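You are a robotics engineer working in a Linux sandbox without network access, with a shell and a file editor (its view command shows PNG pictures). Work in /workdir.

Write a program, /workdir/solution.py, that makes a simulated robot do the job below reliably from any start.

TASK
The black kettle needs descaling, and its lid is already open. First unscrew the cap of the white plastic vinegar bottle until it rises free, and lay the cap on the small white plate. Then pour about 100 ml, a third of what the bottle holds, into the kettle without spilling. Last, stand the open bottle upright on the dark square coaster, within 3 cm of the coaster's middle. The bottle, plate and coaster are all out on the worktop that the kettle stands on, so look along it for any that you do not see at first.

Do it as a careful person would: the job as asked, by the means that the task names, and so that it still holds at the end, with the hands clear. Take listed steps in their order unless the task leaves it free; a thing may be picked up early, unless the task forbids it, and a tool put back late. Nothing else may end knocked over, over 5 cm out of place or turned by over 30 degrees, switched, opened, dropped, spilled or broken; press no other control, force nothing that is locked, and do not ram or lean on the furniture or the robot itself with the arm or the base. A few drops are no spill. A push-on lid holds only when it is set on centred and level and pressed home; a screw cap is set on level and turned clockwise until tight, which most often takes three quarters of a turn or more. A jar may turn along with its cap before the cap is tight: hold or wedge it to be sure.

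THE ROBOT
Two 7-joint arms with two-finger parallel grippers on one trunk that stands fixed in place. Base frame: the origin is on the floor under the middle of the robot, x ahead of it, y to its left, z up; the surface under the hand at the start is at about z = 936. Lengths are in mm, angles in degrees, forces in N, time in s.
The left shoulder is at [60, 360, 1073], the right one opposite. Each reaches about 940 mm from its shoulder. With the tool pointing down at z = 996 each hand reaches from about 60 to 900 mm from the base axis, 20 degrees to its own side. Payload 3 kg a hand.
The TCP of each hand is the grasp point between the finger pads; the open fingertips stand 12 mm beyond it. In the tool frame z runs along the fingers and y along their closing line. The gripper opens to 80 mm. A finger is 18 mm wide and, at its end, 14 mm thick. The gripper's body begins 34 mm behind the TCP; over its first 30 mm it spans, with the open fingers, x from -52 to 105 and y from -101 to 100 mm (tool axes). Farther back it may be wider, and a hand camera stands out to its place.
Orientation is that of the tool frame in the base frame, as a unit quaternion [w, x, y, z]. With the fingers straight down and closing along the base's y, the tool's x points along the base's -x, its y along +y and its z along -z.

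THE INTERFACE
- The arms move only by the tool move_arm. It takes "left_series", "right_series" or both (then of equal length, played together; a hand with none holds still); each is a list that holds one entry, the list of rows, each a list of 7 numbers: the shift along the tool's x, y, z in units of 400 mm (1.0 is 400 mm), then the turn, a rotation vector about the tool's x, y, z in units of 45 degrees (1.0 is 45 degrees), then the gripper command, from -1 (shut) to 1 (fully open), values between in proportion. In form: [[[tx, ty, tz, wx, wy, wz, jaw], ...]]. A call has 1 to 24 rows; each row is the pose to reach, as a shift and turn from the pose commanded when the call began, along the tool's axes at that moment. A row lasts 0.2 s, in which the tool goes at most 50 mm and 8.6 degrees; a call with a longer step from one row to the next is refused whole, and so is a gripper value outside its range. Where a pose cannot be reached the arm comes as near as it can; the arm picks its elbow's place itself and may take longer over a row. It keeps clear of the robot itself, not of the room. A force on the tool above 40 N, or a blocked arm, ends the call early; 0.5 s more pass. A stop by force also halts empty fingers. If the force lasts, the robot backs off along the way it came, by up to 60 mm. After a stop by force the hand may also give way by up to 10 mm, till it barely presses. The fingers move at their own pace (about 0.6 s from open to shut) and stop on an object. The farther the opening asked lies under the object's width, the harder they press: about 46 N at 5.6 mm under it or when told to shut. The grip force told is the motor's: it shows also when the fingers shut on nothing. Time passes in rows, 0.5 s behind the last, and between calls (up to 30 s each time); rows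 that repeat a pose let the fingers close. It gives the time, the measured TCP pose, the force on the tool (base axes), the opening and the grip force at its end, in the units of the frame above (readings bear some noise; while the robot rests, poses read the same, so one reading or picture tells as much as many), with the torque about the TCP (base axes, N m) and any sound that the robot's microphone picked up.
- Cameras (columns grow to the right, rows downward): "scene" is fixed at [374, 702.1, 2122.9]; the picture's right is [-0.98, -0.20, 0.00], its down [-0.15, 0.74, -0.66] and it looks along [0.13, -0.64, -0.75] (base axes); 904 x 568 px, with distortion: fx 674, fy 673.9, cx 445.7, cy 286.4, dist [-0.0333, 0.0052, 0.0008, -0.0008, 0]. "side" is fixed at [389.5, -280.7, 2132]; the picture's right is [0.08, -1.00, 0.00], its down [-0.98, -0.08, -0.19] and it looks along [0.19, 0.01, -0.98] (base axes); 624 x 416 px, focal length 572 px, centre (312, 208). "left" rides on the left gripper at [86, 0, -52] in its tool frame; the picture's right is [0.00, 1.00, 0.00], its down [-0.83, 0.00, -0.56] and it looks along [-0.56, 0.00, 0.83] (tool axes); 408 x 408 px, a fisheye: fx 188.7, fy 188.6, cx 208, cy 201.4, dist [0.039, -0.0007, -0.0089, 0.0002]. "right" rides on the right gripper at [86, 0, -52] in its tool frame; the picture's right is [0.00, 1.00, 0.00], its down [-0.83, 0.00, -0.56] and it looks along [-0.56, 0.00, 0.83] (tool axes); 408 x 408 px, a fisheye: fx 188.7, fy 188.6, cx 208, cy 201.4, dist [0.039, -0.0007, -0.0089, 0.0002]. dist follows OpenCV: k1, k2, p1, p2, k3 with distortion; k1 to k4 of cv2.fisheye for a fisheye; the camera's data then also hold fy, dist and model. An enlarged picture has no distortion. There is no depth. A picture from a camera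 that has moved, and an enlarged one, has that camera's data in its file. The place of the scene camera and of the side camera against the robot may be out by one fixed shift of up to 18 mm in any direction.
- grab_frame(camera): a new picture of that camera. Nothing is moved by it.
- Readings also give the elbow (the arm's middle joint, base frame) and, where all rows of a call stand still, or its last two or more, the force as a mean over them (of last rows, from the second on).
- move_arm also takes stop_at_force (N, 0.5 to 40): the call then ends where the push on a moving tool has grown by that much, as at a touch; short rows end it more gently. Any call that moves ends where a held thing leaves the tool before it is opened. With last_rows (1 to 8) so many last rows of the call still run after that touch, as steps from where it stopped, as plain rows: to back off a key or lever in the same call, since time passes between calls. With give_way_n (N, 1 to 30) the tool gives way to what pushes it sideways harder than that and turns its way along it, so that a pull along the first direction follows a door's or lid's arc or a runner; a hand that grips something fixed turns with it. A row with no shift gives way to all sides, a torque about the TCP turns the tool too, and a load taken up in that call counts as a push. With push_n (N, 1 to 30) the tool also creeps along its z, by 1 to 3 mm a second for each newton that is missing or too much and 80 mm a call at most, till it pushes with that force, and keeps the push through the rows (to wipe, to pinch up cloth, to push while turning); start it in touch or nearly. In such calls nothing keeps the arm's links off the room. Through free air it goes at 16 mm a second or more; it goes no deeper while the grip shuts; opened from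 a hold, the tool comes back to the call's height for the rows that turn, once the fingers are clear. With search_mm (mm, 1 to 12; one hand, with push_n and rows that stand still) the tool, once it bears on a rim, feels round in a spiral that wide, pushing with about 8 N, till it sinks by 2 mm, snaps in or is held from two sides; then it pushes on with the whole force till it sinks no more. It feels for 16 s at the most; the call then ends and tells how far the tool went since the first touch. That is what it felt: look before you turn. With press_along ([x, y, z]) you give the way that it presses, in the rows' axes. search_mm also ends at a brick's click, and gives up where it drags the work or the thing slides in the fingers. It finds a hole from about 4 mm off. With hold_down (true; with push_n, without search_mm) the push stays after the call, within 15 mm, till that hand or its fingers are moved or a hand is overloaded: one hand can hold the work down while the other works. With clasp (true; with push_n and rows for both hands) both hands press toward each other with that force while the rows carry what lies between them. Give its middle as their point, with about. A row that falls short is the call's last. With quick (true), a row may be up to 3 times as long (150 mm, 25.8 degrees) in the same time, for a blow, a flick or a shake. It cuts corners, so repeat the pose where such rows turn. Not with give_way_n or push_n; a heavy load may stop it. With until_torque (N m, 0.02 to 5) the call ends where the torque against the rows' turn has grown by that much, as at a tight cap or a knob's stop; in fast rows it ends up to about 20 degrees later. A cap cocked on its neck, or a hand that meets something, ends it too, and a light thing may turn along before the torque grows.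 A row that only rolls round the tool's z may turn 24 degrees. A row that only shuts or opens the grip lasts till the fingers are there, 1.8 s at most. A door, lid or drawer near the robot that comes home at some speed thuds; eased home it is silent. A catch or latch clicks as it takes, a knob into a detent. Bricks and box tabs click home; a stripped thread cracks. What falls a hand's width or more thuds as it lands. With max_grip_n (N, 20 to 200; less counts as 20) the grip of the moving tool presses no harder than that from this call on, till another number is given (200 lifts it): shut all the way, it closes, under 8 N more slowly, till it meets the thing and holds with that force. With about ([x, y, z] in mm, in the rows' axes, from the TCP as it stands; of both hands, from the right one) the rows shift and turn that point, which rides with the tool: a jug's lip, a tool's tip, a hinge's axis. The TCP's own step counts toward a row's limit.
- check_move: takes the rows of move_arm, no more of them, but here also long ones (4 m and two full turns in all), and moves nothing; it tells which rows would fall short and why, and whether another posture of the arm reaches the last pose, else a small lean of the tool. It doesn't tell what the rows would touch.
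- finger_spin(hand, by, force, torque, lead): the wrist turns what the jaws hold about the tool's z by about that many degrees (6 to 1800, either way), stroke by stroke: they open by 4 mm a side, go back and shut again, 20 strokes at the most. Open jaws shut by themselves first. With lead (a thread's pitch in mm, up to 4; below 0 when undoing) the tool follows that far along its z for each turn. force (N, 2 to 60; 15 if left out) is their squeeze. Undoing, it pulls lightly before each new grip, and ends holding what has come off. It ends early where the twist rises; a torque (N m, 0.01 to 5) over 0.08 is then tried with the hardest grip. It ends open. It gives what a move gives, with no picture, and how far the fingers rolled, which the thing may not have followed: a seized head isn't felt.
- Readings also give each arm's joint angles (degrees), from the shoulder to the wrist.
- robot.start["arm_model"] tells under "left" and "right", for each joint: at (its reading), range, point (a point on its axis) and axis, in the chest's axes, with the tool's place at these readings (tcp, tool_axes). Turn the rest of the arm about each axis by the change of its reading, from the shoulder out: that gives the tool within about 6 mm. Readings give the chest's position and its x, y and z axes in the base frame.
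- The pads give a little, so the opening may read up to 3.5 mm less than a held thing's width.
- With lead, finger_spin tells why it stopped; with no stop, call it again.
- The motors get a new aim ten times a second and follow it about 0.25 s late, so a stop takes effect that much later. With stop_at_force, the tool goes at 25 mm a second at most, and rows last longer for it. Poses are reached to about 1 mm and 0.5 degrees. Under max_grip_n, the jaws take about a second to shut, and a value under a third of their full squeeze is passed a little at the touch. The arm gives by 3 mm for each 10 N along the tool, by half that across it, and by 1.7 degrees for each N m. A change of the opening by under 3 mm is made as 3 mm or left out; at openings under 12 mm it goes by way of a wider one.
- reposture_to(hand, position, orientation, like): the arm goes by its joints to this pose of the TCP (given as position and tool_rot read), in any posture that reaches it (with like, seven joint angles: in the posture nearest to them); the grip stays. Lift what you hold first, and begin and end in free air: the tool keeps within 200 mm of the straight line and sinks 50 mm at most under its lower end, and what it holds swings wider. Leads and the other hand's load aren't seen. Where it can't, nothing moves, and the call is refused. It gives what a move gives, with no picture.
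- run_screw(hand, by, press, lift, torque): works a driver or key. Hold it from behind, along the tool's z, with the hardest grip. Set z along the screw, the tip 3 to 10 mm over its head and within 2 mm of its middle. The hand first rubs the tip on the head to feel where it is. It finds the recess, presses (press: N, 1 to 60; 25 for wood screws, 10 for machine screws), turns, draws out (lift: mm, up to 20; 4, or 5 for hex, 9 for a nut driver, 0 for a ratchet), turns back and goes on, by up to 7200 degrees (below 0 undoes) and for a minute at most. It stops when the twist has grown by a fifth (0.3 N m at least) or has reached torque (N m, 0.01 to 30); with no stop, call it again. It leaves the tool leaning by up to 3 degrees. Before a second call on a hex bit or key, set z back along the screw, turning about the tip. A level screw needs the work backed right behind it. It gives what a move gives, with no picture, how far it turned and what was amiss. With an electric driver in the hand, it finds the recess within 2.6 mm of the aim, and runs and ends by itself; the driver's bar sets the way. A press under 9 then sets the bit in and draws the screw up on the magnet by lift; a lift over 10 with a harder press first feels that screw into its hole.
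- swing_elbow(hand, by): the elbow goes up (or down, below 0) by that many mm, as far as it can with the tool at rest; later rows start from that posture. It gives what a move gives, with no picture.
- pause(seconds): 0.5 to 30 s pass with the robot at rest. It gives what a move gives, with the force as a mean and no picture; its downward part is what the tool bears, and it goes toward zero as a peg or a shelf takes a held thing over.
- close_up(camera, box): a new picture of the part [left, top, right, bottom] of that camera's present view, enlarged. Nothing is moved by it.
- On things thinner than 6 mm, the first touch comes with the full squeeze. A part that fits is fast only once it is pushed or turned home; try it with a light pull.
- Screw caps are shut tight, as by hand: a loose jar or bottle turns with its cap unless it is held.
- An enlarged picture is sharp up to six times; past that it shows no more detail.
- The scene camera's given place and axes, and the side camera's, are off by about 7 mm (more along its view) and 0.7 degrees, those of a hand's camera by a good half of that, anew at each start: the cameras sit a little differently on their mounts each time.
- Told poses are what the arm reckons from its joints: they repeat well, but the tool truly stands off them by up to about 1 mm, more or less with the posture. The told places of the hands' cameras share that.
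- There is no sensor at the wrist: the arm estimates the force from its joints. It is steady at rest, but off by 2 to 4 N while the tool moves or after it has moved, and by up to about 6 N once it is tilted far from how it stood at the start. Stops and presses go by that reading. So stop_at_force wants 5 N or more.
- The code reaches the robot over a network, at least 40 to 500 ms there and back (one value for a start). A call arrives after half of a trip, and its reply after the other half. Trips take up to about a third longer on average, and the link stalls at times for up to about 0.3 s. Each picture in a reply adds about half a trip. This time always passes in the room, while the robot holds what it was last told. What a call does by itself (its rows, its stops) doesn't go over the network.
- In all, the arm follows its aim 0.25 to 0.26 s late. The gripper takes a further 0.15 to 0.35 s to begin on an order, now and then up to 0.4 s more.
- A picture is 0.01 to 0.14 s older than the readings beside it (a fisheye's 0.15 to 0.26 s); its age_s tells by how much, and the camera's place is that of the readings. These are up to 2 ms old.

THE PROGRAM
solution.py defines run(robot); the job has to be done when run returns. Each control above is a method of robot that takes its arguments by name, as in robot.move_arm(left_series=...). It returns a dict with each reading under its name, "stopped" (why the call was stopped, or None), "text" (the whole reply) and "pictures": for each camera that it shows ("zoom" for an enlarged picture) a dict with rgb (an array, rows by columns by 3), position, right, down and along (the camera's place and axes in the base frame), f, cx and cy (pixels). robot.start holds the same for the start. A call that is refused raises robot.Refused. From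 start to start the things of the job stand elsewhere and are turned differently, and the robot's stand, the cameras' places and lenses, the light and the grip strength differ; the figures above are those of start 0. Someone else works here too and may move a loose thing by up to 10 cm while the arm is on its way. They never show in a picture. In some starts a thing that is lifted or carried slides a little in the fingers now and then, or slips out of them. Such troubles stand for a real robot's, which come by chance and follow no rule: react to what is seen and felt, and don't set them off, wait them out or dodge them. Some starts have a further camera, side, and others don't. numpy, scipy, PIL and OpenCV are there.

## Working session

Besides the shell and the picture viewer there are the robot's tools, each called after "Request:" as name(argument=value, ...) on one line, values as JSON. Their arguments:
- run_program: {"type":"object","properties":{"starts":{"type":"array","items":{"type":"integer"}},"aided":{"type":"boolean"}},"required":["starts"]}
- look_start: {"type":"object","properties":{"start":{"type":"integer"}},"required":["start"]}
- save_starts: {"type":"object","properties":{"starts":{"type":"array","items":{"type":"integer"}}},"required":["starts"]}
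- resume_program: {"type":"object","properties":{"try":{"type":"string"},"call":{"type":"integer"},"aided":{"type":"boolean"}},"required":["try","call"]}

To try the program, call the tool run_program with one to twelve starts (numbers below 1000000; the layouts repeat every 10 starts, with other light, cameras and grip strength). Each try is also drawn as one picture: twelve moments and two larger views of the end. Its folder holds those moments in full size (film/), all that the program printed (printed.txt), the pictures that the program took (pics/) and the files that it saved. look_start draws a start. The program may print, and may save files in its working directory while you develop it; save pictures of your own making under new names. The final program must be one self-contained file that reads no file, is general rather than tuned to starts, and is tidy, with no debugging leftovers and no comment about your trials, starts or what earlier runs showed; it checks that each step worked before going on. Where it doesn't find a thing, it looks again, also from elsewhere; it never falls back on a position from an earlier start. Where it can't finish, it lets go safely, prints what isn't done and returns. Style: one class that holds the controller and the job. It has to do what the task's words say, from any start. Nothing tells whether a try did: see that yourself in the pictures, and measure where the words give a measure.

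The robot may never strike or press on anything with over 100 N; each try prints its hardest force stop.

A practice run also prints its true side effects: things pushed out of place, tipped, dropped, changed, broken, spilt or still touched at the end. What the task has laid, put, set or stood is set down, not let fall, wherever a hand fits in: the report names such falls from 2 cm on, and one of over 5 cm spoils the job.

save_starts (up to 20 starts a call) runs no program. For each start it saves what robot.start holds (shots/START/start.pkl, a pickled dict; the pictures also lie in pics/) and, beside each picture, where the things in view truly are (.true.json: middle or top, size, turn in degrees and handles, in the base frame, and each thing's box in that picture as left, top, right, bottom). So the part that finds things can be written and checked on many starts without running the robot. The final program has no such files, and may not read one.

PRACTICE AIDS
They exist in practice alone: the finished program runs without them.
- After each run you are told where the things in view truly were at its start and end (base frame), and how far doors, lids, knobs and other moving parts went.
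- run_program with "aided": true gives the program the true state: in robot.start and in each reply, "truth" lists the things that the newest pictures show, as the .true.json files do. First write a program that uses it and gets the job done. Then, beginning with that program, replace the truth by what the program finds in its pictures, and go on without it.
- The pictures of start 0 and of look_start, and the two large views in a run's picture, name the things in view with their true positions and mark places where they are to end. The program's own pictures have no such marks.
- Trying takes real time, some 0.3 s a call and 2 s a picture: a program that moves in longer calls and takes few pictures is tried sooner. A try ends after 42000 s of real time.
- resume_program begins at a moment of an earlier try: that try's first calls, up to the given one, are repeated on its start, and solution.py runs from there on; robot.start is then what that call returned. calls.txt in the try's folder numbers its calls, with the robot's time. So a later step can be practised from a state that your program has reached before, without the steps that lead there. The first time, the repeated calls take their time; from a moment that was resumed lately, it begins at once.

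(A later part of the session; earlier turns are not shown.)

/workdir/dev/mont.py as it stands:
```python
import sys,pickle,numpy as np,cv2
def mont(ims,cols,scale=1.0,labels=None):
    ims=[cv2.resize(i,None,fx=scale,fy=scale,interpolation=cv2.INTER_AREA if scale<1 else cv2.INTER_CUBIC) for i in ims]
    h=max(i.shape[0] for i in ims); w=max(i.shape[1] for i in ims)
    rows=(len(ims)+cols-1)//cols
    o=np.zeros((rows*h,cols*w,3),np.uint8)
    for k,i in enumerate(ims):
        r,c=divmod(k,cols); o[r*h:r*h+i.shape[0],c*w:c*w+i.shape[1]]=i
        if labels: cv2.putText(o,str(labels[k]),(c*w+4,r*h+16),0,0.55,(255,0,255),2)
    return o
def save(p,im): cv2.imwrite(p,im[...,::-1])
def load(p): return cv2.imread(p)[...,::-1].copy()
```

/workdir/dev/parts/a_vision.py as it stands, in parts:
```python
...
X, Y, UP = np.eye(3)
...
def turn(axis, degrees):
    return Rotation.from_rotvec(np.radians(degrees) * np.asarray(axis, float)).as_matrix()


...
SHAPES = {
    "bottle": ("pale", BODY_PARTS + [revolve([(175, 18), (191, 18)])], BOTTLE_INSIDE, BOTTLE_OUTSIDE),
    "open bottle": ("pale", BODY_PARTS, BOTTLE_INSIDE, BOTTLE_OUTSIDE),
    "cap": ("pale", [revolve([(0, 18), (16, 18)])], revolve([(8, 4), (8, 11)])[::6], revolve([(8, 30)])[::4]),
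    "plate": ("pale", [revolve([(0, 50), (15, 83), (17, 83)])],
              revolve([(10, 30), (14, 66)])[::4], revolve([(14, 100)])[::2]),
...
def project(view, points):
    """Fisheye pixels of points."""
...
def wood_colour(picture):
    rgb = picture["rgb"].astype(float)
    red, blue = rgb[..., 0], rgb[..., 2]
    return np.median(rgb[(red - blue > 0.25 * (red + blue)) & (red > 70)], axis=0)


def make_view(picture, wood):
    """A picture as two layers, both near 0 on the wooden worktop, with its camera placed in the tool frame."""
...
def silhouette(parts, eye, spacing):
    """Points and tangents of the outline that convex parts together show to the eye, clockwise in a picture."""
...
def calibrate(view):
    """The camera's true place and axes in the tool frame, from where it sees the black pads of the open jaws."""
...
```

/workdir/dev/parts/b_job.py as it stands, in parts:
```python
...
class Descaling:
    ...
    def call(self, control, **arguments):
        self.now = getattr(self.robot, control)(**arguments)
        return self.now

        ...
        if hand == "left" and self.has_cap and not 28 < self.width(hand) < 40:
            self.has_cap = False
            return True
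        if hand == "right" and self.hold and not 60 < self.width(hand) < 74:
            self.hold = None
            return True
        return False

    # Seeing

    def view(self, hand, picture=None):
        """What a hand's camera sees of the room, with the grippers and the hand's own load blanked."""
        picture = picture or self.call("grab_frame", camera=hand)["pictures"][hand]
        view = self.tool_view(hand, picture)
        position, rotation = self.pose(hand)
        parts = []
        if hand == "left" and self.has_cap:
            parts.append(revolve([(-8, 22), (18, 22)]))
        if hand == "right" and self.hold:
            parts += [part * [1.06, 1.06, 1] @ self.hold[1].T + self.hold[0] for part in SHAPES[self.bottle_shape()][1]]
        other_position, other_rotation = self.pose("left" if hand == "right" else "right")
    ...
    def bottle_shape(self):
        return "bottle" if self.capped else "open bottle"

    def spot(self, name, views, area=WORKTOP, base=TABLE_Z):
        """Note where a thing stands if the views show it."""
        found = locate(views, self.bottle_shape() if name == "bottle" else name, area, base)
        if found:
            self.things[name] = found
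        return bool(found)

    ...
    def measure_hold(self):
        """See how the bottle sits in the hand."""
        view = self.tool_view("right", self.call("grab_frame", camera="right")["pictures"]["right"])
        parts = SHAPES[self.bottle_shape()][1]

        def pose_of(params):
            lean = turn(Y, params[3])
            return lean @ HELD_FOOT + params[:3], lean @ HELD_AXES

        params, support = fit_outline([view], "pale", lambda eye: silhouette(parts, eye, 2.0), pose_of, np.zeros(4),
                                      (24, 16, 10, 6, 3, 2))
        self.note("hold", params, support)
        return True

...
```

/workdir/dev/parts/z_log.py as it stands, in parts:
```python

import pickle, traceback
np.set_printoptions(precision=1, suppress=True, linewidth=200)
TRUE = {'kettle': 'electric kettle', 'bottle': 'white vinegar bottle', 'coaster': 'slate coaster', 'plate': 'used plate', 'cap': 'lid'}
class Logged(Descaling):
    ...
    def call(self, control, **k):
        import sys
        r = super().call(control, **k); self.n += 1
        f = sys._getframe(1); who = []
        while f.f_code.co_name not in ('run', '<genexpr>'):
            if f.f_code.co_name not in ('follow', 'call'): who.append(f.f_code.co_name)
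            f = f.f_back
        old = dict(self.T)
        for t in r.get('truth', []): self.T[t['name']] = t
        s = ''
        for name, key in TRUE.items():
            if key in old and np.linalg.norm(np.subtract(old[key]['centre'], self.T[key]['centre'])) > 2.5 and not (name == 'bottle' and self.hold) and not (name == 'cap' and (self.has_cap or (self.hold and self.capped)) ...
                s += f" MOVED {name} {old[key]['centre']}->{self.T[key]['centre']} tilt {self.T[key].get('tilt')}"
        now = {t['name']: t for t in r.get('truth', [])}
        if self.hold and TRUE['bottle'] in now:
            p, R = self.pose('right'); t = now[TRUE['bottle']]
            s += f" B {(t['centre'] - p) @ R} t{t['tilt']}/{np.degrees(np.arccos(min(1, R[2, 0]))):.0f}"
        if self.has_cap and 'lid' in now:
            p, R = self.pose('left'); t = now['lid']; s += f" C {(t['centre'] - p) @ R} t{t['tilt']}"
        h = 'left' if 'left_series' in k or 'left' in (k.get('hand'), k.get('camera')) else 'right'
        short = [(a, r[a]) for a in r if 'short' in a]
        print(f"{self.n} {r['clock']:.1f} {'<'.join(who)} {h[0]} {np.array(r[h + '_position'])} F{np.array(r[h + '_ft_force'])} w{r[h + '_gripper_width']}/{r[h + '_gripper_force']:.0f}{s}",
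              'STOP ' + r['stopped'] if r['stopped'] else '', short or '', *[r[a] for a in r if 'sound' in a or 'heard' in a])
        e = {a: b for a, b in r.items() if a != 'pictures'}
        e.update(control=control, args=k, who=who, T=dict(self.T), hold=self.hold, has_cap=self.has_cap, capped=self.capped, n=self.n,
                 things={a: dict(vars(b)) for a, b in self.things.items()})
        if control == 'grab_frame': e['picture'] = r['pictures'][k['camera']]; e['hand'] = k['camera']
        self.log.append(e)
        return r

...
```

Request:
run_program(starts=[20,21], aided=true)

```text
start 20: the program ran to its end; ended at 7 s after 3 calls; force stops 0; side effects: none; picture: runs/008_start20/film.png
truly, at the start (base frame, mm): white vinegar bottle middle [597.0, -189.0, 1030.0], turned -43.0 degrees; used plate middle [537.0, 141.0, 944.0], turned -121.0 degrees; electric kettle middle [837.0, -521.0, 1050.0], turned -105.0 degrees; slate coaster middle [656.0, -63.0, 939.0], turned -77.0 degrees; lid middle [597.0, -189.0, 1119.0], turned -43.0 degrees; kettle lid middle [831.0, -542.0, 1208.0], turned to 82.0 degrees (shut 0.0, open 82.0)
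truly, at the end (base frame, mm): white vinegar bottle middle [597.0, -189.0, 1030.0], turned -43.0 degrees; used plate middle [537.0, 141.0, 944.0], turned -121.0 degrees; electric kettle middle [837.0, -521.0, 1050.0], turned -105.0 degrees; slate coaster middle [656.0, -63.0, 939.0], turned -77.0 degrees; lid middle [597.0, -189.0, 1119.0], turned -43.0 degrees
truly, parts that move: kettle lid turns from 0 (shut) to 82 (open) degrees: 82 at the start, 82 to 82 on the way, 82 at the end
     spot kettle [ 847.7 -489.4  936. ] yaw -98 score 0.98 sup 0.42 err [2.6 1.2]
     spot bottle [ 600.1 -187.8  936. ] yaw 0 score 0.99 sup 0.67 err [3.1 1.2]
     spot plate [536.7 140.3 936. ] yaw 0 score 0.93 sup 0.61 err [-0.3 -0.7]
     spot coaster [659.2 -62.9 936. ] yaw 13 score 0.87 sup 0.64 err [3.2 0.1]
1 2.9 move<park_left<survey l [ 379.5  250.3 1329.9] F[ 0.4  1.  -0.8] w80.1/0  
2 5.9 survey r [ 470.1 -220.  1250.1] F[-1.2  0.5  0.7] w80.1/0  
Traceback (most recent call last):
  File "solution.py", line 743, in run
    job.run()
    ~~~~~~~^^
  File "solution.py", line 324, in run
    if not any(step() for _ in range(ATTEMPTS)):
           ~~~^^^^^^^^^^^^^^^^^^^^^^^^^^^^^^^^^
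  File "solution.py", line 324, in <genexpr>
    if not any(step() for _ in range(ATTEMPTS)):
               ~~~~^^
  File "solution.py", line 480, in survey
    self.stays("kettle", "right", 0)
    ~~~~~~~~~~^^^^^^^^^^^^^^^^^^^^^^
  File "solution.py", line 451, in stays
    seen = self.spot(name, [self.view(hand)], around(foot, 130), foot[2])
                            ~~~~~~~~~^^^^^^
  File "solution.py", line 407, in view
    picture = picture or self.call("grab_frame", camera=hand)["pictures"][hand]
                         ~~~~~~~~~^^^^^^^^^^^^^^^^^^^^^^^^^^^
  File "solution.py", line 722, in call
    print(f"{self.n} {r['clock']:.1f} {'<'.join(who)} {h[0]} {np.array(r[h + '_position'])} F{np.array(r[h + '_ft_force'])} w{r[h + '_gripper_width']}/{r[h + '_gripper_force']:.0f}{s}",
                      ~^^^^^^^^^
KeyError: 'clock'

start 21: the program ran to its end; ended at 7 s after 3 calls; force stops 0; side effects: none; picture: runs/008_start21/film.png
truly, at the start (base frame, mm): white vinegar bottle middle [804.0, -113.0, 1030.0], turned -36.0 degrees; used plate middle [586.0, 207.0, 944.0], turned -180.0 degrees; electric kettle middle [887.0, -470.0, 1050.0], turned -105.0 degrees; slate coaster middle [711.0, 32.0, 939.0], turned -127.0 degrees
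truly, at the end (base frame, mm): white vinegar bottle middle [804.0, -113.0, 1030.0], turned -36.0 degrees; used plate middle [586.0, 207.0, 944.0], turned -180.0 degrees; electric kettle middle [887.0, -470.0, 1050.0], turned -105.0 degrees; slate coaster middle [711.0, 32.0, 939.0], turned -127.0 degrees; lid middle [804.0, -113.0, 1119.0], turned -36.0 degrees
     spot kettle [ 897.3 -438.   936. ] yaw -104 score 0.94 sup 0.55 err [2.2 1.5]
     spot bottle [ 806.7 -112.4  936. ] yaw 0 score 1.00 sup 0.78 err [2.7 0.6]
     spot plate [585.5 205.4 936. ] yaw 0 score 0.83 sup 0.57 err [-0.5 -1.6]
     spot coaster [712.3  32.4 936. ] yaw 53 score 0.99 sup 0.70 err [1.3 0.4]
1 3.0 move<park_left<survey l [ 379.5  249.7 1330.2] F[-2.5 -1.2  0.3] w80.0/0  
2 6.1 survey r [ 469.7 -220.1 1250.3] F[-1.2  0.8  4.4] w80.0/0  
Traceback (most recent call last):
  File "solution.py", line 743, in run
    job.run()
    ~~~~~~~^^
  File "solution.py", line 324, in run
    if not any(step() for _ in range(ATTEMPTS)):
           ~~~^^^^^^^^^^^^^^^^^^^^^^^^^^^^^^^^^
  File "solution.py", line 324, in <genexpr>
    if not any(step() for _ in range(ATTEMPTS)):
               ~~~~^^
  File "solution.py", line 480, in survey
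    self.stays("kettle", "right", 0)
    ~~~~~~~~~~^^^^^^^^^^^^^^^^^^^^^^
  File "solution.py", line 451, in stays
    seen = self.spot(name, [self.view(hand)], around(foot, 130), foot[2])
                            ~~~~~~~~~^^^^^^
  File "solution.py", line 407, in view
    picture = picture or self.call("grab_frame", camera=hand)["pictures"][hand]
                         ~~~~~~~~~^^^^^^^^^^^^^^^^^^^^^^^^^^^
  File "solution.py", line 722, in call
    print(f"{self.n} {r['clock']:.1f} {'<'.join(who)} {h[0]} {np.array(r[h + '_position'])} F{np.array(r[h + '_ft_force'])} w{r[h + '_gripper_width']}/{r[h + '_gripper_force']:.0f}{s}",
                      ~^^^^^^^^^
KeyError: 'clock'
```

```bash
cd /workdir; python3 - <<'E'
p='dev/parts/b_job.py'; s=open(p).read()
s=s.replace('''picture or self.call("grab_frame", camera=hand)["pictures"][hand]''','''picture or self.picture(hand)''')
s=s.replace('''self.call("grab_frame", camera="right")["pictures"]["right"]''','''self.picture("right")''')
s=s.replace('''    # Seeing
''','''    # Seeing

    def picture(self, hand):
        return self.robot.grab_frame(camera=hand)["pictures"][hand]
''')
open(p,'w').write(s)
p='dev/parts/z_log.py'; s=open(p).read()
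s=s.replace("import pickle, traceback\n","import pickle, traceback, io\nOUT = io.StringIO()\ndef say(*a): print(*a, file=OUT)\n")
s=s.replace('        print(f"{self.n}','        say(f"{self.n}').replace("print('     ","say('     ")
s=s.replace("        r = super().call(control, **k); self.n += 1","        raw = self.robot.grab_frame(**k) if control == 'grab_frame' else super().call(control, **k)\n        r = {**self.now, 'stopped': None, **raw}; self.n += 1")
s=s.replace("    def spot(","    def picture(self, hand):\n        return self.call('grab_frame', camera=hand)['pictures'][hand]\n\n    def spot(")
s=s.replace("('follow', 'call')","('follow', 'call', 'picture')")
s+="    open('log.txt', 'w').write(OUT.getvalue())\n"
open(p,'w').write(s)
E
echo 'cd /workdir; cat dev/parts/a_vision.py dev/parts/b_job.py dev/parts/z_log.py > solution.py; python3 -c "import solution"' > dev/mk.sh; sh dev/mk.sh
```

```text
(no output)
```

Request:
run_program(starts=[20,21], aided=true)

```text
start 20: the program ran to its end; ended at 152 s after 72 calls; force stops 0; side effects: none; picture: runs/009_start20/film.png
truly, at the start (base frame, mm): white vinegar bottle middle [597.0, -189.0, 1030.0], turned -43.0 degrees; used plate middle [537.0, 141.0, 944.0], turned -121.0 degrees; electric kettle middle [837.0, -521.0, 1050.0], turned -105.0 degrees; slate coaster middle [656.0, -63.0, 939.0], turned -77.0 degrees; lid middle [597.0, -189.0, 1119.0], turned -43.0 degrees; kettle lid middle [831.0, -542.0, 1208.0], turned to 82.0 degrees (shut 0.0, open 82.0)
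truly, at the end (base frame, mm): white vinegar bottle middle [662.0, -63.0, 1036.0], turned -24.0 degrees; used plate middle [537.0, 140.0, 944.0], turned -121.0 degrees; electric kettle middle [837.0, -521.0, 1050.0], turned -105.0 degrees; slate coaster middle [656.0, -63.0, 939.0], turned -77.0 degrees; lid middle [536.0, 141.0, 952.0], turned -153.0 degrees; dryer water tank middle [504.0, -88.0, 774.0], turned -90.0 degrees
truly, parts that move: kettle lid turns from 0 (shut) to 82 (open) degrees: 82 at the start, 82 to 82 on the way, 82 at the end; tumble dryer programme dial turns from 0 (shut) to 300 (open) degrees: -0 at the start, -0 to -0 on the way, -0 at the end; kettle switch turns from 0 (shut) to 14 (open) degrees: 0 at the start, 0 to 0 on the way, 0 at the end; washing machine programme dial turns from 0 (shut) to 315 (open) degrees: -0 at the start, -0 to -0 on the way, -0 at the end
Done.

start 21: the program ran to its end; ended at 165 s after 86 calls; force stops 0; side effects: none; picture: runs/009_start21/film.png
truly, at the start (base frame, mm): white vinegar bottle middle [804.0, -113.0, 1030.0], turned -36.0 degrees; used plate middle [586.0, 207.0, 944.0], turned -180.0 degrees; electric kettle middle [887.0, -470.0, 1050.0], turned -105.0 degrees; slate coaster middle [711.0, 32.0, 939.0], turned -127.0 degrees
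truly, at the end (base frame, mm): white vinegar bottle middle [714.0, 30.0, 1036.0], turned -21.0 degrees; used plate middle [586.0, 207.0, 944.0], turned -180.0 degrees; electric kettle middle [887.0, -470.0, 1050.0], turned -105.0 degrees; slate coaster middle [711.0, 32.0, 939.0], turned -127.0 degrees; lid middle [585.0, 207.0, 952.0], turned -159.0 degrees
truly, parts that move: kettle switch turns from 0 (shut) to 14 (open) degrees: 0 at the start, 0 to 0 on the way, 0 at the end; tumble dryer programme dial turns from 0 (shut) to 300 (open) degrees: -0 at the start, -0 to -0 on the way, -0 at the end; kettle lid turns from 0 (shut) to 82 (open) degrees: 82 at the start, 82 to 82 on the way, 82 at the end; washing machine start button slides from 0 (shut) to 2 (open) mm: -0 at the start, -0 to -0 on the way, -0 at the end; washing machine power button slides from 0 (shut) to 2 (open) mm: -0 at the start, -0 to -0 on the way, -0 at the end; washing machine programme dial turns from 0 (shut) to 315 (open) degrees: -0 at the start, -0 to -0 on the way, -0 at the end; washing machine soap drawer slides from 0 (shut) to 190 (open) mm: 0 at the start, 0 to 0 on the way, 0 at the end
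Done.
```

```bash
cd /workdir; cat runs/009_start20/log.txt
```

```text
     spot kettle [ 847.7 -489.4  936. ] yaw -98 score 0.98 sup 0.42 err [2.6 1.2]
     spot bottle [ 600.1 -187.8  936. ] yaw 0 score 0.99 sup 0.67 err [3.1 1.2]
     spot plate [536.7 140.3 936. ] yaw 0 score 0.93 sup 0.61 err [-0.3 -0.7]
     spot coaster [659.2 -62.9 936. ] yaw 13 score 0.87 sup 0.64 err [3.2 0.1]
1 2.9 move<park_left<survey l [ 379.7  250.5 1330. ] F[ 0.1  1.1 -1. ] w80.1/0  
2 5.9 survey r [ 470.3 -220.3 1249.7] F[-1.   1.1  0.7] w80.1/0  
3 5.9 view<stays<survey r [ 470.3 -220.3 1249.7] F[-1.   1.1  0.7] w80.1/0  
     spot kettle [ 845.8 -487.9  936. ] yaw -100 score 0.98 sup 0.50 err [0.6 2.7]
4 7.9 grip<take_bottle<unscrew r [ 469.9 -220.3 1249.9] F[-1.3  0.7  1. ] w80.1/0  
5 10.2 move<close_in<take_bottle<unscrew r [ 528.8 -124.1 1199.8] F[-0.5 -0.3  0.1] w80.1/0  
6 10.2 view<stays<close_in<take_bottle<unscrew r [ 528.8 -124.1 1199.8] F[-0.5 -0.3  0.1] w80.1/0  
     spot bottle [ 597.  -187.5  936. ] yaw 0 score 1.00 sup 0.80 err [0.  1.5]
7 13.1 move<close_in<take_bottle<unscrew r [ 525.3 -124.4 1097.8] F[-0.2 -0.5  0.9] w80.1/0  
8 13.1 view<stays<close_in<take_bottle<unscrew r [ 525.3 -124.4 1097.8] F[-0.2 -0.5  0.9] w80.1/0  
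     spot bottle [ 596.7 -186.9  936. ] yaw 0 score 0.95 sup 0.56 err [-0.3  2.1]
9 15.8 move<close_in<take_bottle<unscrew r [ 526.4 -124.6 1008. ] F[-0.2 -0.5  0.1] w80.1/0  
10 15.8 view<stays<close_in<take_bottle<unscrew r [ 526.4 -124.6 1008. ] F[-0.2 -0.5  0.1] w80.1/0  
     spot bottle [ 596.9 -187.2  936. ] yaw 0 score 0.92 sup 0.43 err [-0.1  1.8]
11 18.2 move<close_in<take_bottle<unscrew r [ 559.2 -154.4 1008.4] F[ 0.5 -1.5  0.8] w80.1/0  
12 18.2 view<stays<close_in<take_bottle<unscrew r [ 559.2 -154.4 1008.4] F[ 0.5 -1.5  0.8] w80.1/0  
     spot bottle [ 596.7 -187.5  936. ] yaw 0 score 0.92 sup 0.40 err [-0.3  1.5]
13 21.1 move<close_in<take_bottle<unscrew r [ 593.1 -184.1 1008.5] F[0.1 0.7 0.1] w80.1/0  
14 23.3 grip<take_bottle<unscrew r [ 592.8 -184.2 1008.5] F[0.5 1.2 0.4] w68.9/43  
15 23.3 measure_hold<take_bottle<unscrew r [ 592.8 -184.2 1008.5] F[0.5 1.2 0.4] w68.9/43 B [21.5  0.8  6.3] t0/0  
      hold [-4.7 -0.   3.2  1.9] 0.26
16 25.9 move<carry<set_down<unscrew r [ 592.4 -183.3 1033. ] F[ 0.6 -0.5 -3.1] w68.9/43 B [21.   0.5  6.6] t0/0  
17 27.9 move<carry<set_down<unscrew r [ 554.  -147.8 1032.6] F[-0.6 -0.4 -2.5] w68.9/43 B [21.4  0.9  5.7] t0/0  
18 27.9 measure_hold<set_down<unscrew r [ 554.  -147.8 1032.6] F[-0.6 -0.4 -2.5] w68.9/43 B [21.4  1.   7.1] t0/0  
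      hold [-4.4 -0.   1.2 -0.3] 0.39
19 30.2 move<carry<set_down<unscrew r [ 553.9 -146.4 1013.1] F[-1.2 -0.8 -2.9] w68.9/44 B [20.9  1.1  6.1] t0/0  
20 32.1 lower_to_touch<set_down<unscrew r [ 554.5 -146.9 1008.7] F[-1.5 -1.3 -3.5] w68.9/44 B [21.3  1.3  6.7] t0/0 STOP stopped in row 5 (right hand): the force on the tool changed by as much as was asked; the commanded pose now lies on the row's line, as far along as the tool got 
21 36.2 move<unscrew l [ 558.5 -150.  1199.3] F[-0.2  0.4 -0.2] w80.1/0 B [21.4  1.1  6.8] t0/0  
22 36.2 view<stays<unscrew l [ 558.5 -150.  1199.3] F[-0.2  0.4 -0.2] w80.1/0 B [21.4  1.1  6.8] t0/0  
     spot bottle NOT FOUND
23 39.4 move<unscrew l [ 558.7 -150.2 1123.3] F[0.7 1.  0.2] w56.0/0 B [21.4  1.2  6.8] t0/0  
24 62.0 unscrew l [ 559.7 -151.7 1131.8] F[ 0.4  0.8 -1.4] w34.2/44 B [21.5  1.2  6.8] t0/0 STOP it has come off its thread and is still held 
25 63.7 move<unscrew l [ 559.8 -151.9 1146.4] F[ 0.4  0.3 -1. ] w34.2/44 B [21.4  1.2  6.8] t0/0 C [0.6 0.6 4.4] t0  
26 65.6 move<rise<unscrew l [ 559.4 -151.4 1200.5] F[ 0.7  0.6 -0.7] w34.2/44 B [21.4  1.2  6.9] t0/0 C [ 0.7 -0.   4.5] t0  
27 68.7 move<lay_cap l [ 535.9  140.9 1200.4] F[ 0.2 -0.7 -1.7] w34.2/44 B [21.4  0.5  6.3] t0/0 C [0.9 0.1 4.4] t0  
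28 68.7 view<stays<lay_cap l [ 535.9  140.9 1200.4] F[ 0.2 -0.7 -1.7] w34.2/44 B [21.4  0.5  6.3] t0/0 C [ 0.9 -0.9  4.4] t0  
     spot plate [537.4 142.4 936. ] yaw 0 score 1.00 sup 0.58 err [0.4 1.4]
29 71.6 move<lay_cap l [ 536.9  141.5 1065. ] F[0.2 0.3 0.1] w34.2/44 B [21.4  1.1  6.8] t0/0 C [-0.1 -0.5  4. ] t0  
30 71.6 view<stays<lay_cap l [ 536.9  141.5 1065. ] F[0.2 0.3 0.1] w34.2/44 B [21.4  1.1  6.8] t0/0 C [-0.1 -0.5  4. ] t0  
     spot plate [536.4 141.2 936. ] yaw 0 score 1.00 sup 0.69 err [-0.6  0.2]
31 74.3 move<lay_cap l [536.8 141.3 986.8] F[ 0.4  0.5 -0.5] w34.2/44 B [21.4  1.2  6.8] t0/0 C [ 0.8 -0.3  4.8] t0  
32 74.3 view<stays<lay_cap l [536.8 141.3 986.8] F[ 0.4  0.5 -0.5] w34.2/44 B [21.4  1.2  6.8] t0/0 C [ 0.8 -0.3  4.8] t0  
     spot plate NOT FOUND
33 78.1 move<rise<park_left<lay_cap l [ 536.1  141.7 1199.1] F[ 0.5  1.3 -1.1] w34.2/44 B [21.4  1.2  6.8] t0/0 C [1.1 0.3 4.1] t0  
34 80.8 move<park_left<lay_cap l [ 379.3  249.9 1329. ] F[ 0.   0.4 -1.6] w34.2/44 B [21.4  1.3  6.8] t0/0 C [0.3 0.1 4. ] t0  
35 82.3 move<park_left<search<lay_cap l [ 380.5  249.9 1330.3] F[ 0.5  0.3 -1.4] w34.2/44 B [21.4  1.1  6.8] t0/0 C [0.5 0.1 4.3] t0  
36 82.3 view<search<lay_cap l [ 380.5  249.9 1330.3] F[ 0.5  0.3 -1.4] w34.2/44 B [21.4  1.1  6.8] t0/0 C [0.5 0.1 4.3] t0  
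     spot plate [537.3 143.1 936. ] yaw 0 score 1.00 sup 0.69 err [0.3 2.1]
37 85.8 move<lay_cap l [ 537.7  143.1 1200.4] F[-0.2  1.3 -0.2] w34.2/44 B [21.4  1.2  6.7] t0/0 C [ 0.7 -0.1  4.4] t0  
38 85.8 view<stays<lay_cap l [ 537.7  143.1 1200.4] F[-0.2  1.3 -0.2] w34.2/44 B [21.4  1.2  6.7] t0/0 C [ 0.7 -0.1  4.4] t0  
     spot plate [538.3 141.8 936. ] yaw 0 score 1.00 sup 0.75 err [1.3 0.8]
39 88.6 move<lay_cap l [ 538.1  141.7 1066.1] F[-0.2  1.1 -0.2] w34.2/44 B [21.4  1.2  6.7] t0/0 C [ 0.1 -0.7  4.1] t0  
40 88.6 view<stays<lay_cap l [ 538.1  141.7 1066.1] F[-0.2  1.1 -0.2] w34.2/44 B [21.4  1.2  6.7] t0/0 C [ 0.1 -0.7  4.1] t0  
     spot plate [536.4 141.4 936. ] yaw 0 score 0.99 sup 0.67 err [-0.6  0.4]
41 91.1 move<lay_cap l [536.3 141.  986.3] F[-0.1  0.5 -0.6] w34.2/45 B [21.4  1.2  6.8] t0/0 C [0.3 0.  4.3] t0  
42 91.1 view<stays<lay_cap l [536.3 141.  986.3] F[-0.1  0.5 -0.6] w34.2/45 B [21.4  1.2  6.8] t0/0 C [0.3 0.  4.3] t0  
     spot plate [536.3 140.9 936. ] yaw 0 score 0.79 sup 0.68 err [-0.7 -0.1]
43 93.5 move<lay_cap l [536.1 141.  963.6] F[ 0.8 -0.1 -0.8] w34.2/44 B [21.4  1.2  6.8] t0/0 C [0.1 0.  3.6] t0  
44 95.7 lower_to_touch<lay_cap l [536.5 140.9 956.3] F[-0.9  0.3  0.8] w34.2/44 B [21.4  1.2  6.8] t0/0 C [0.5 0.1 4.3] t0 STOP stopped in row 6 (left hand): the force on the tool changed by as much as was asked; the commanded pose now lies on the row's line, as far along as the tool got 
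45 97.4 grip<lay_cap l [536.6 141.  956.4] F[-0.2  1.  -0.4] w56.3/0 B [21.4  1.1  6.8] t0/0  
46 99.3 move<rise<lay_cap l [ 535.8  141.2 1026.7] F[-0.1  0.7 -1.7] w56.3/0 B [21.4  1.2  6.8] t0/0  
47 99.3 view<lay_cap l [ 535.8  141.2 1026.7] F[-0.1  0.7 -1.7] w56.3/0 B [21.4  1.2  6.8] t0/0  
48 102.6 move<rise<park_left<lay_cap l [ 535.2  141.5 1198.7] F[ 0.   0.3 -1. ] w80.1/0 B [21.4  1.2  6.8] t0/0  
49 105.3 move<park_left<lay_cap l [ 380.1  250.1 1330. ] F[ 0.1 -0.1 -0.6] w80.1/0 B [21.4  1.2  6.9] t0/0  
50 107.2 move<carry<pour r [ 554.4 -147.3 1033.5] F[-0.6 -1.2 -2.5] w68.9/44 B [21.5  0.9  6.5] t0/0  
51 111.8 move<carry<pour r [ 607.9 -413.4 1183.7] F[-1.9  0.1 -2. ] w68.9/44 B [21.3  0.8  6.1] t0/0  
52 111.8 measure_hold<pour r [ 607.9 -413.4 1183.7] F[-1.9  0.1 -2. ] w68.9/44 B [21.3 -0.1  6.5] t0/0  
      hold [-4.5 -0.1  1.2 -0.2] 0.54
53 111.8 view<stays<pour r [ 607.9 -413.4 1183.7] F[-1.9  0.1 -2. ] w68.9/44 B [20.3 -0.1  6.5] t0/0  
     spot kettle NOT FOUND
54 115.7 move<pour r [ 633.  -455.2 1181. ] F[-2.4 -0.5 -2.8] w68.9/43 B [21.   0.5  6.8] t0/0  
55 121.0 pour r [ 706.3 -461.8 1170.9] F[-0.3 -0.2 -2.1] w68.9/44 B [21.4 -0.4  6.5] t64/64  
56 121.0 measure_hold<pour r [ 706.3 -461.8 1170.9] F[-0.3 -0.2 -2.1] w68.9/44 B [21.  -1.3  7.5] t64/64  
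      hold [-4.5 -0.   0.5 -0.5] 0.34
57 127.0 pour r [ 633.1 -455.8 1181.6] F[ 0.  -0.8 -2.3] w68.9/44 B [21.4  0.4  7.2] t0/0  
58 127.0 measure_hold<pour r [ 633.1 -455.8 1181.6] F[ 0.  -0.8 -2.3] w68.9/44 B [21.4  0.4  7.2] t0/0  
      hold [-0.5 -0.2  5.8  2.9] 0.18
59 127.0 view<stays<stand_on_coaster l [ 380.2  250.1 1330.1] F[-0.8 -0.2 -0.5] w80.1/0 B [21.4  0.4  7.2] t0/0  
     spot coaster [661.3 -60.1 936. ] yaw 12 score 1.00 sup 0.89 err [5.3 2.9]
60 131.4 move<carry<stand_on_coaster r [ 599.8 -376.5 1068.4] F[-1.  -0.3 -2. ] w68.9/43 B [20.6  1.3  6.7] t0/0  
61 134.9 move<carry<stand_on_coaster r [ 626.2 -187.  1037.1] F[ 0.4 -0.8 -2.6] w68.9/43 B [20.9  0.9  6.1] t0/0  
62 134.9 view<stays<stand_on_coaster l [ 380.3  250.2 1330.1] F[ 0.1  1.  -1.2] w80.1/0 B [21.9  1.7  6.6] t0/0  
     spot coaster [661.1 -61.8 936. ] yaw 13 score 1.00 sup 0.85 err [5.1 1.2]
63 138.4 move<carry<set_down<stand_on_coaster r [ 656.8  -60.5 1033.1] F[-2.4  0.3 -3.9] w68.9/43 B [20.9  1.2  6.2] t0/0  
64 138.4 measure_hold<set_down<stand_on_coaster r [ 656.8  -60.5 1033.1] F[-2.4  0.3 -3.9] w68.9/43 B [21.9  0.8  7.1] t0/0  
      hold [-4.4 -0.   1.  -0.5] 0.51
65 140.7 move<carry<set_down<stand_on_coaster r [ 656.5  -59.8 1019.2] F[-1.6  0.2 -4.1] w68.9/43 B [20.8  0.9  6.3] t0/0  
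66 142.6 lower_to_touch<set_down<stand_on_coaster r [ 656.8  -59.7 1014.9] F[-0.3 -0.7 -1.3] w68.9/43 B [21.1  1.1  6.1] t0/0 STOP stopped in row 5 (right hand): the force on the tool changed by as much as was asked; the commanded pose now lies on the row's line, as far along as the tool got 
67 144.3 grip<release_bottle<stand_on_coaster r [ 656.8  -59.7 1014.9] F[-0.3 -0.4  0. ] w79.8/0  
68 146.8 move<release_bottle<stand_on_coaster r [ 578.   -27.6 1017.6] F[-0.3  0.   0.1] w79.8/0  
69 146.8 view<stand_on_coaster r [ 578.   -27.6 1017.6] F[-0.3  0.   0.1] w79.8/0  
70 150.4 move<rise<stand_on_coaster r [ 577.9  -27.5 1200.1] F[-0.9  0.   0.1] w79.8/0  
71 150.4 view<stand_on_coaster r [ 577.9  -27.5 1200.1] F[-0.9  0.   0.1] w79.8/0  
72 150.4 view<stand_on_coaster l [ 380.2  250.1 1330.1] F[-0.2 -0.6 -1.6] w80.1/0  
```

```bash
cd /workdir; grep -E "MOVED|NOT F|STOP|hold " runs/009_start21/log.txt | cut -c1-200; cat > dev/rp.py <<'E'
"""replay helpers"""
import sys,pickle,glob,importlib,time; sys.path[:0]=['/workdir/dev','/workdir']
from mont import *
src=open('/workdir/dev/parts/a_vision.py').read()+open('/workdir/dev/parts/b_job.py').read()
exec(compile(src,'sol','exec'))
np.set_printoptions(precision=1,suppress=True,linewidth=200)
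TRUE = {'kettle': 'electric kettle', 'bottle': 'white vinegar bottle', 'coaster': 'slate coaster', 'plate': 'used plate', 'cap': 'lid'}
def runs(*sel): return [f for f in sorted(glob.glob('/workdir/runs/*/log.pkl')) if any(s in f for s in sel)]
def load_run(f):
    L=pickle.load(open(f,'rb')); L['name']=f.split('/')[-2]
    j=Descaling(SimpleNamespace(start=L['start']))
    if L['start']['pictures']:
      for h in('left','right'):
        pic=L['start']['pictures'][h]; wood=wood_colour(pic); j.cameras[h]=(wood,*calibrate(make_view(pic,wood))[:2])
    else: j.cameras=L['cameras']
    return L,j
def at(j,e):
    j.now=e; j.hold=e['hold']; j.has_cap=e['has_cap']; j.capped=e['capped']; j.things={a:SimpleNamespace(**b) for a,b in e['things'].items()}
    v=j.view(e['hand'],e['picture']); v.rgb=e['picture']['rgb']; return v
def true(e,name):
    t=e['T'][TRUE[name]]; c=np.array(t['centre'],float)
    if name=='kettle': c-=31.5*turn(UP,t['yaw'])[:,0]; c[2]=936
    else: c[2]=t['foot_top_z'][0]
    return c,turn(UP,t['yaw'])
def pics(L,*who): return [e for e in L['log'] if 'picture' in e and (not who or any(w in '<'.join(e['who']) for w in who))]
def overlay(v,items,s=2,sp=4,dim=True):
    im=v.rgb.copy()
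    if dim: m=np.isnan(v.layers['pale']); im[m]=(im[m]*0.7).astype(np.uint8)
    im=cv2.resize(im,None,fx=s,fy=s,interpolation=cv2.INTER_CUBIC)
    for n,p,R in items:
        P,_=silhouette([q@R.T+p for q in SHAPES[n][1]],v.eye,sp)
        for u in project(v,P): cv2.circle(im,tuple(int(round(a)) for a in (u+.5)*s-.5),1,(255,0,0),-1)
    return im
E
cat > dev/t4.py <<'E'
from rp import *
L,j=load_run(runs(sys.argv[1])[0]); ims=[]; lab=[]
for e in pics(L):
    if e['n'] in map(int,sys.argv[2:]):
        v=at(j,e); it=[(j.bottle_shape(),*true(e,'bottle')),('kettle',*true(e,'kettle')),('coaster',*true(e,'coaster')),('plate',*true(e,'plate'))]
        if not j.capped and not j.has_cap: it.append(('cap',*true(e,'cap')))
        it=[i for i in it if (i[1]-v.eye)@v.axes[:,2]>0]
        ims.append(overlay(v,it,1.33,5)); lab.append(e['n'])
save('/workdir/view/a.png',mont(ims,3,1,lab))
E
cd dev; python3 t4.py 009_start20 3 10 12 15 22 32 47 53 56
```

```text
      hold [-5.   0.   7.9  7.2] 0.21
      hold [-2.4 -0.7 10.1  6.5] 0.22
20 31.8 lower_to_touch<set_down<unscrew r [ 623.7  -67.6 1008.3] F[-1.9 -0.6  3.8] w68.2/39 B [21.7  0.5  6.3] t0/0 STOP stopped in row 5 (right hand): the force on the tool changed by as much as was 
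     spot bottle NOT FOUND
24 60.7 unscrew l [ 628.9  -70.2 1132.3] F[-1.1 -0.9  2.1] w34.5/40 B [21.7 -0.3  6.3] t0/0 STOP it has come off its thread and is still held 
     spot plate NOT FOUND
     spot plate NOT FOUND
     spot plate NOT FOUND
58 113.7 lower_to_touch<lay_cap l [584.6 207.  956.5] F[-2.1  2.8  2.8] w34.5/40 B [21.7 -0.3  6.4] t0/0 C [-0.4 -0.   4.5] t1 STOP stopped in row 6 (left hand): the force on the tool changed by as mu
      hold [-5.6 -0.1  8.7  8.5] 0.22
     spot kettle NOT FOUND
      hold [-4.9  0.1  1.4 -0.3] 0.32
      hold [-1.8 -0.8 10.2  4.6] 0.14
      hold [-4.6 -0.   1.5 -0.7] 0.55
80 157.5 lower_to_touch<set_down<stand_on_coaster r [ 708.    31.  1014.1] F[-2.  -0.3  4.8] w68.0/40 B [21.9 -0.4  6.1] t0/0 STOP stopped in row 5 (right hand): the force on the tool changed by as mu
```

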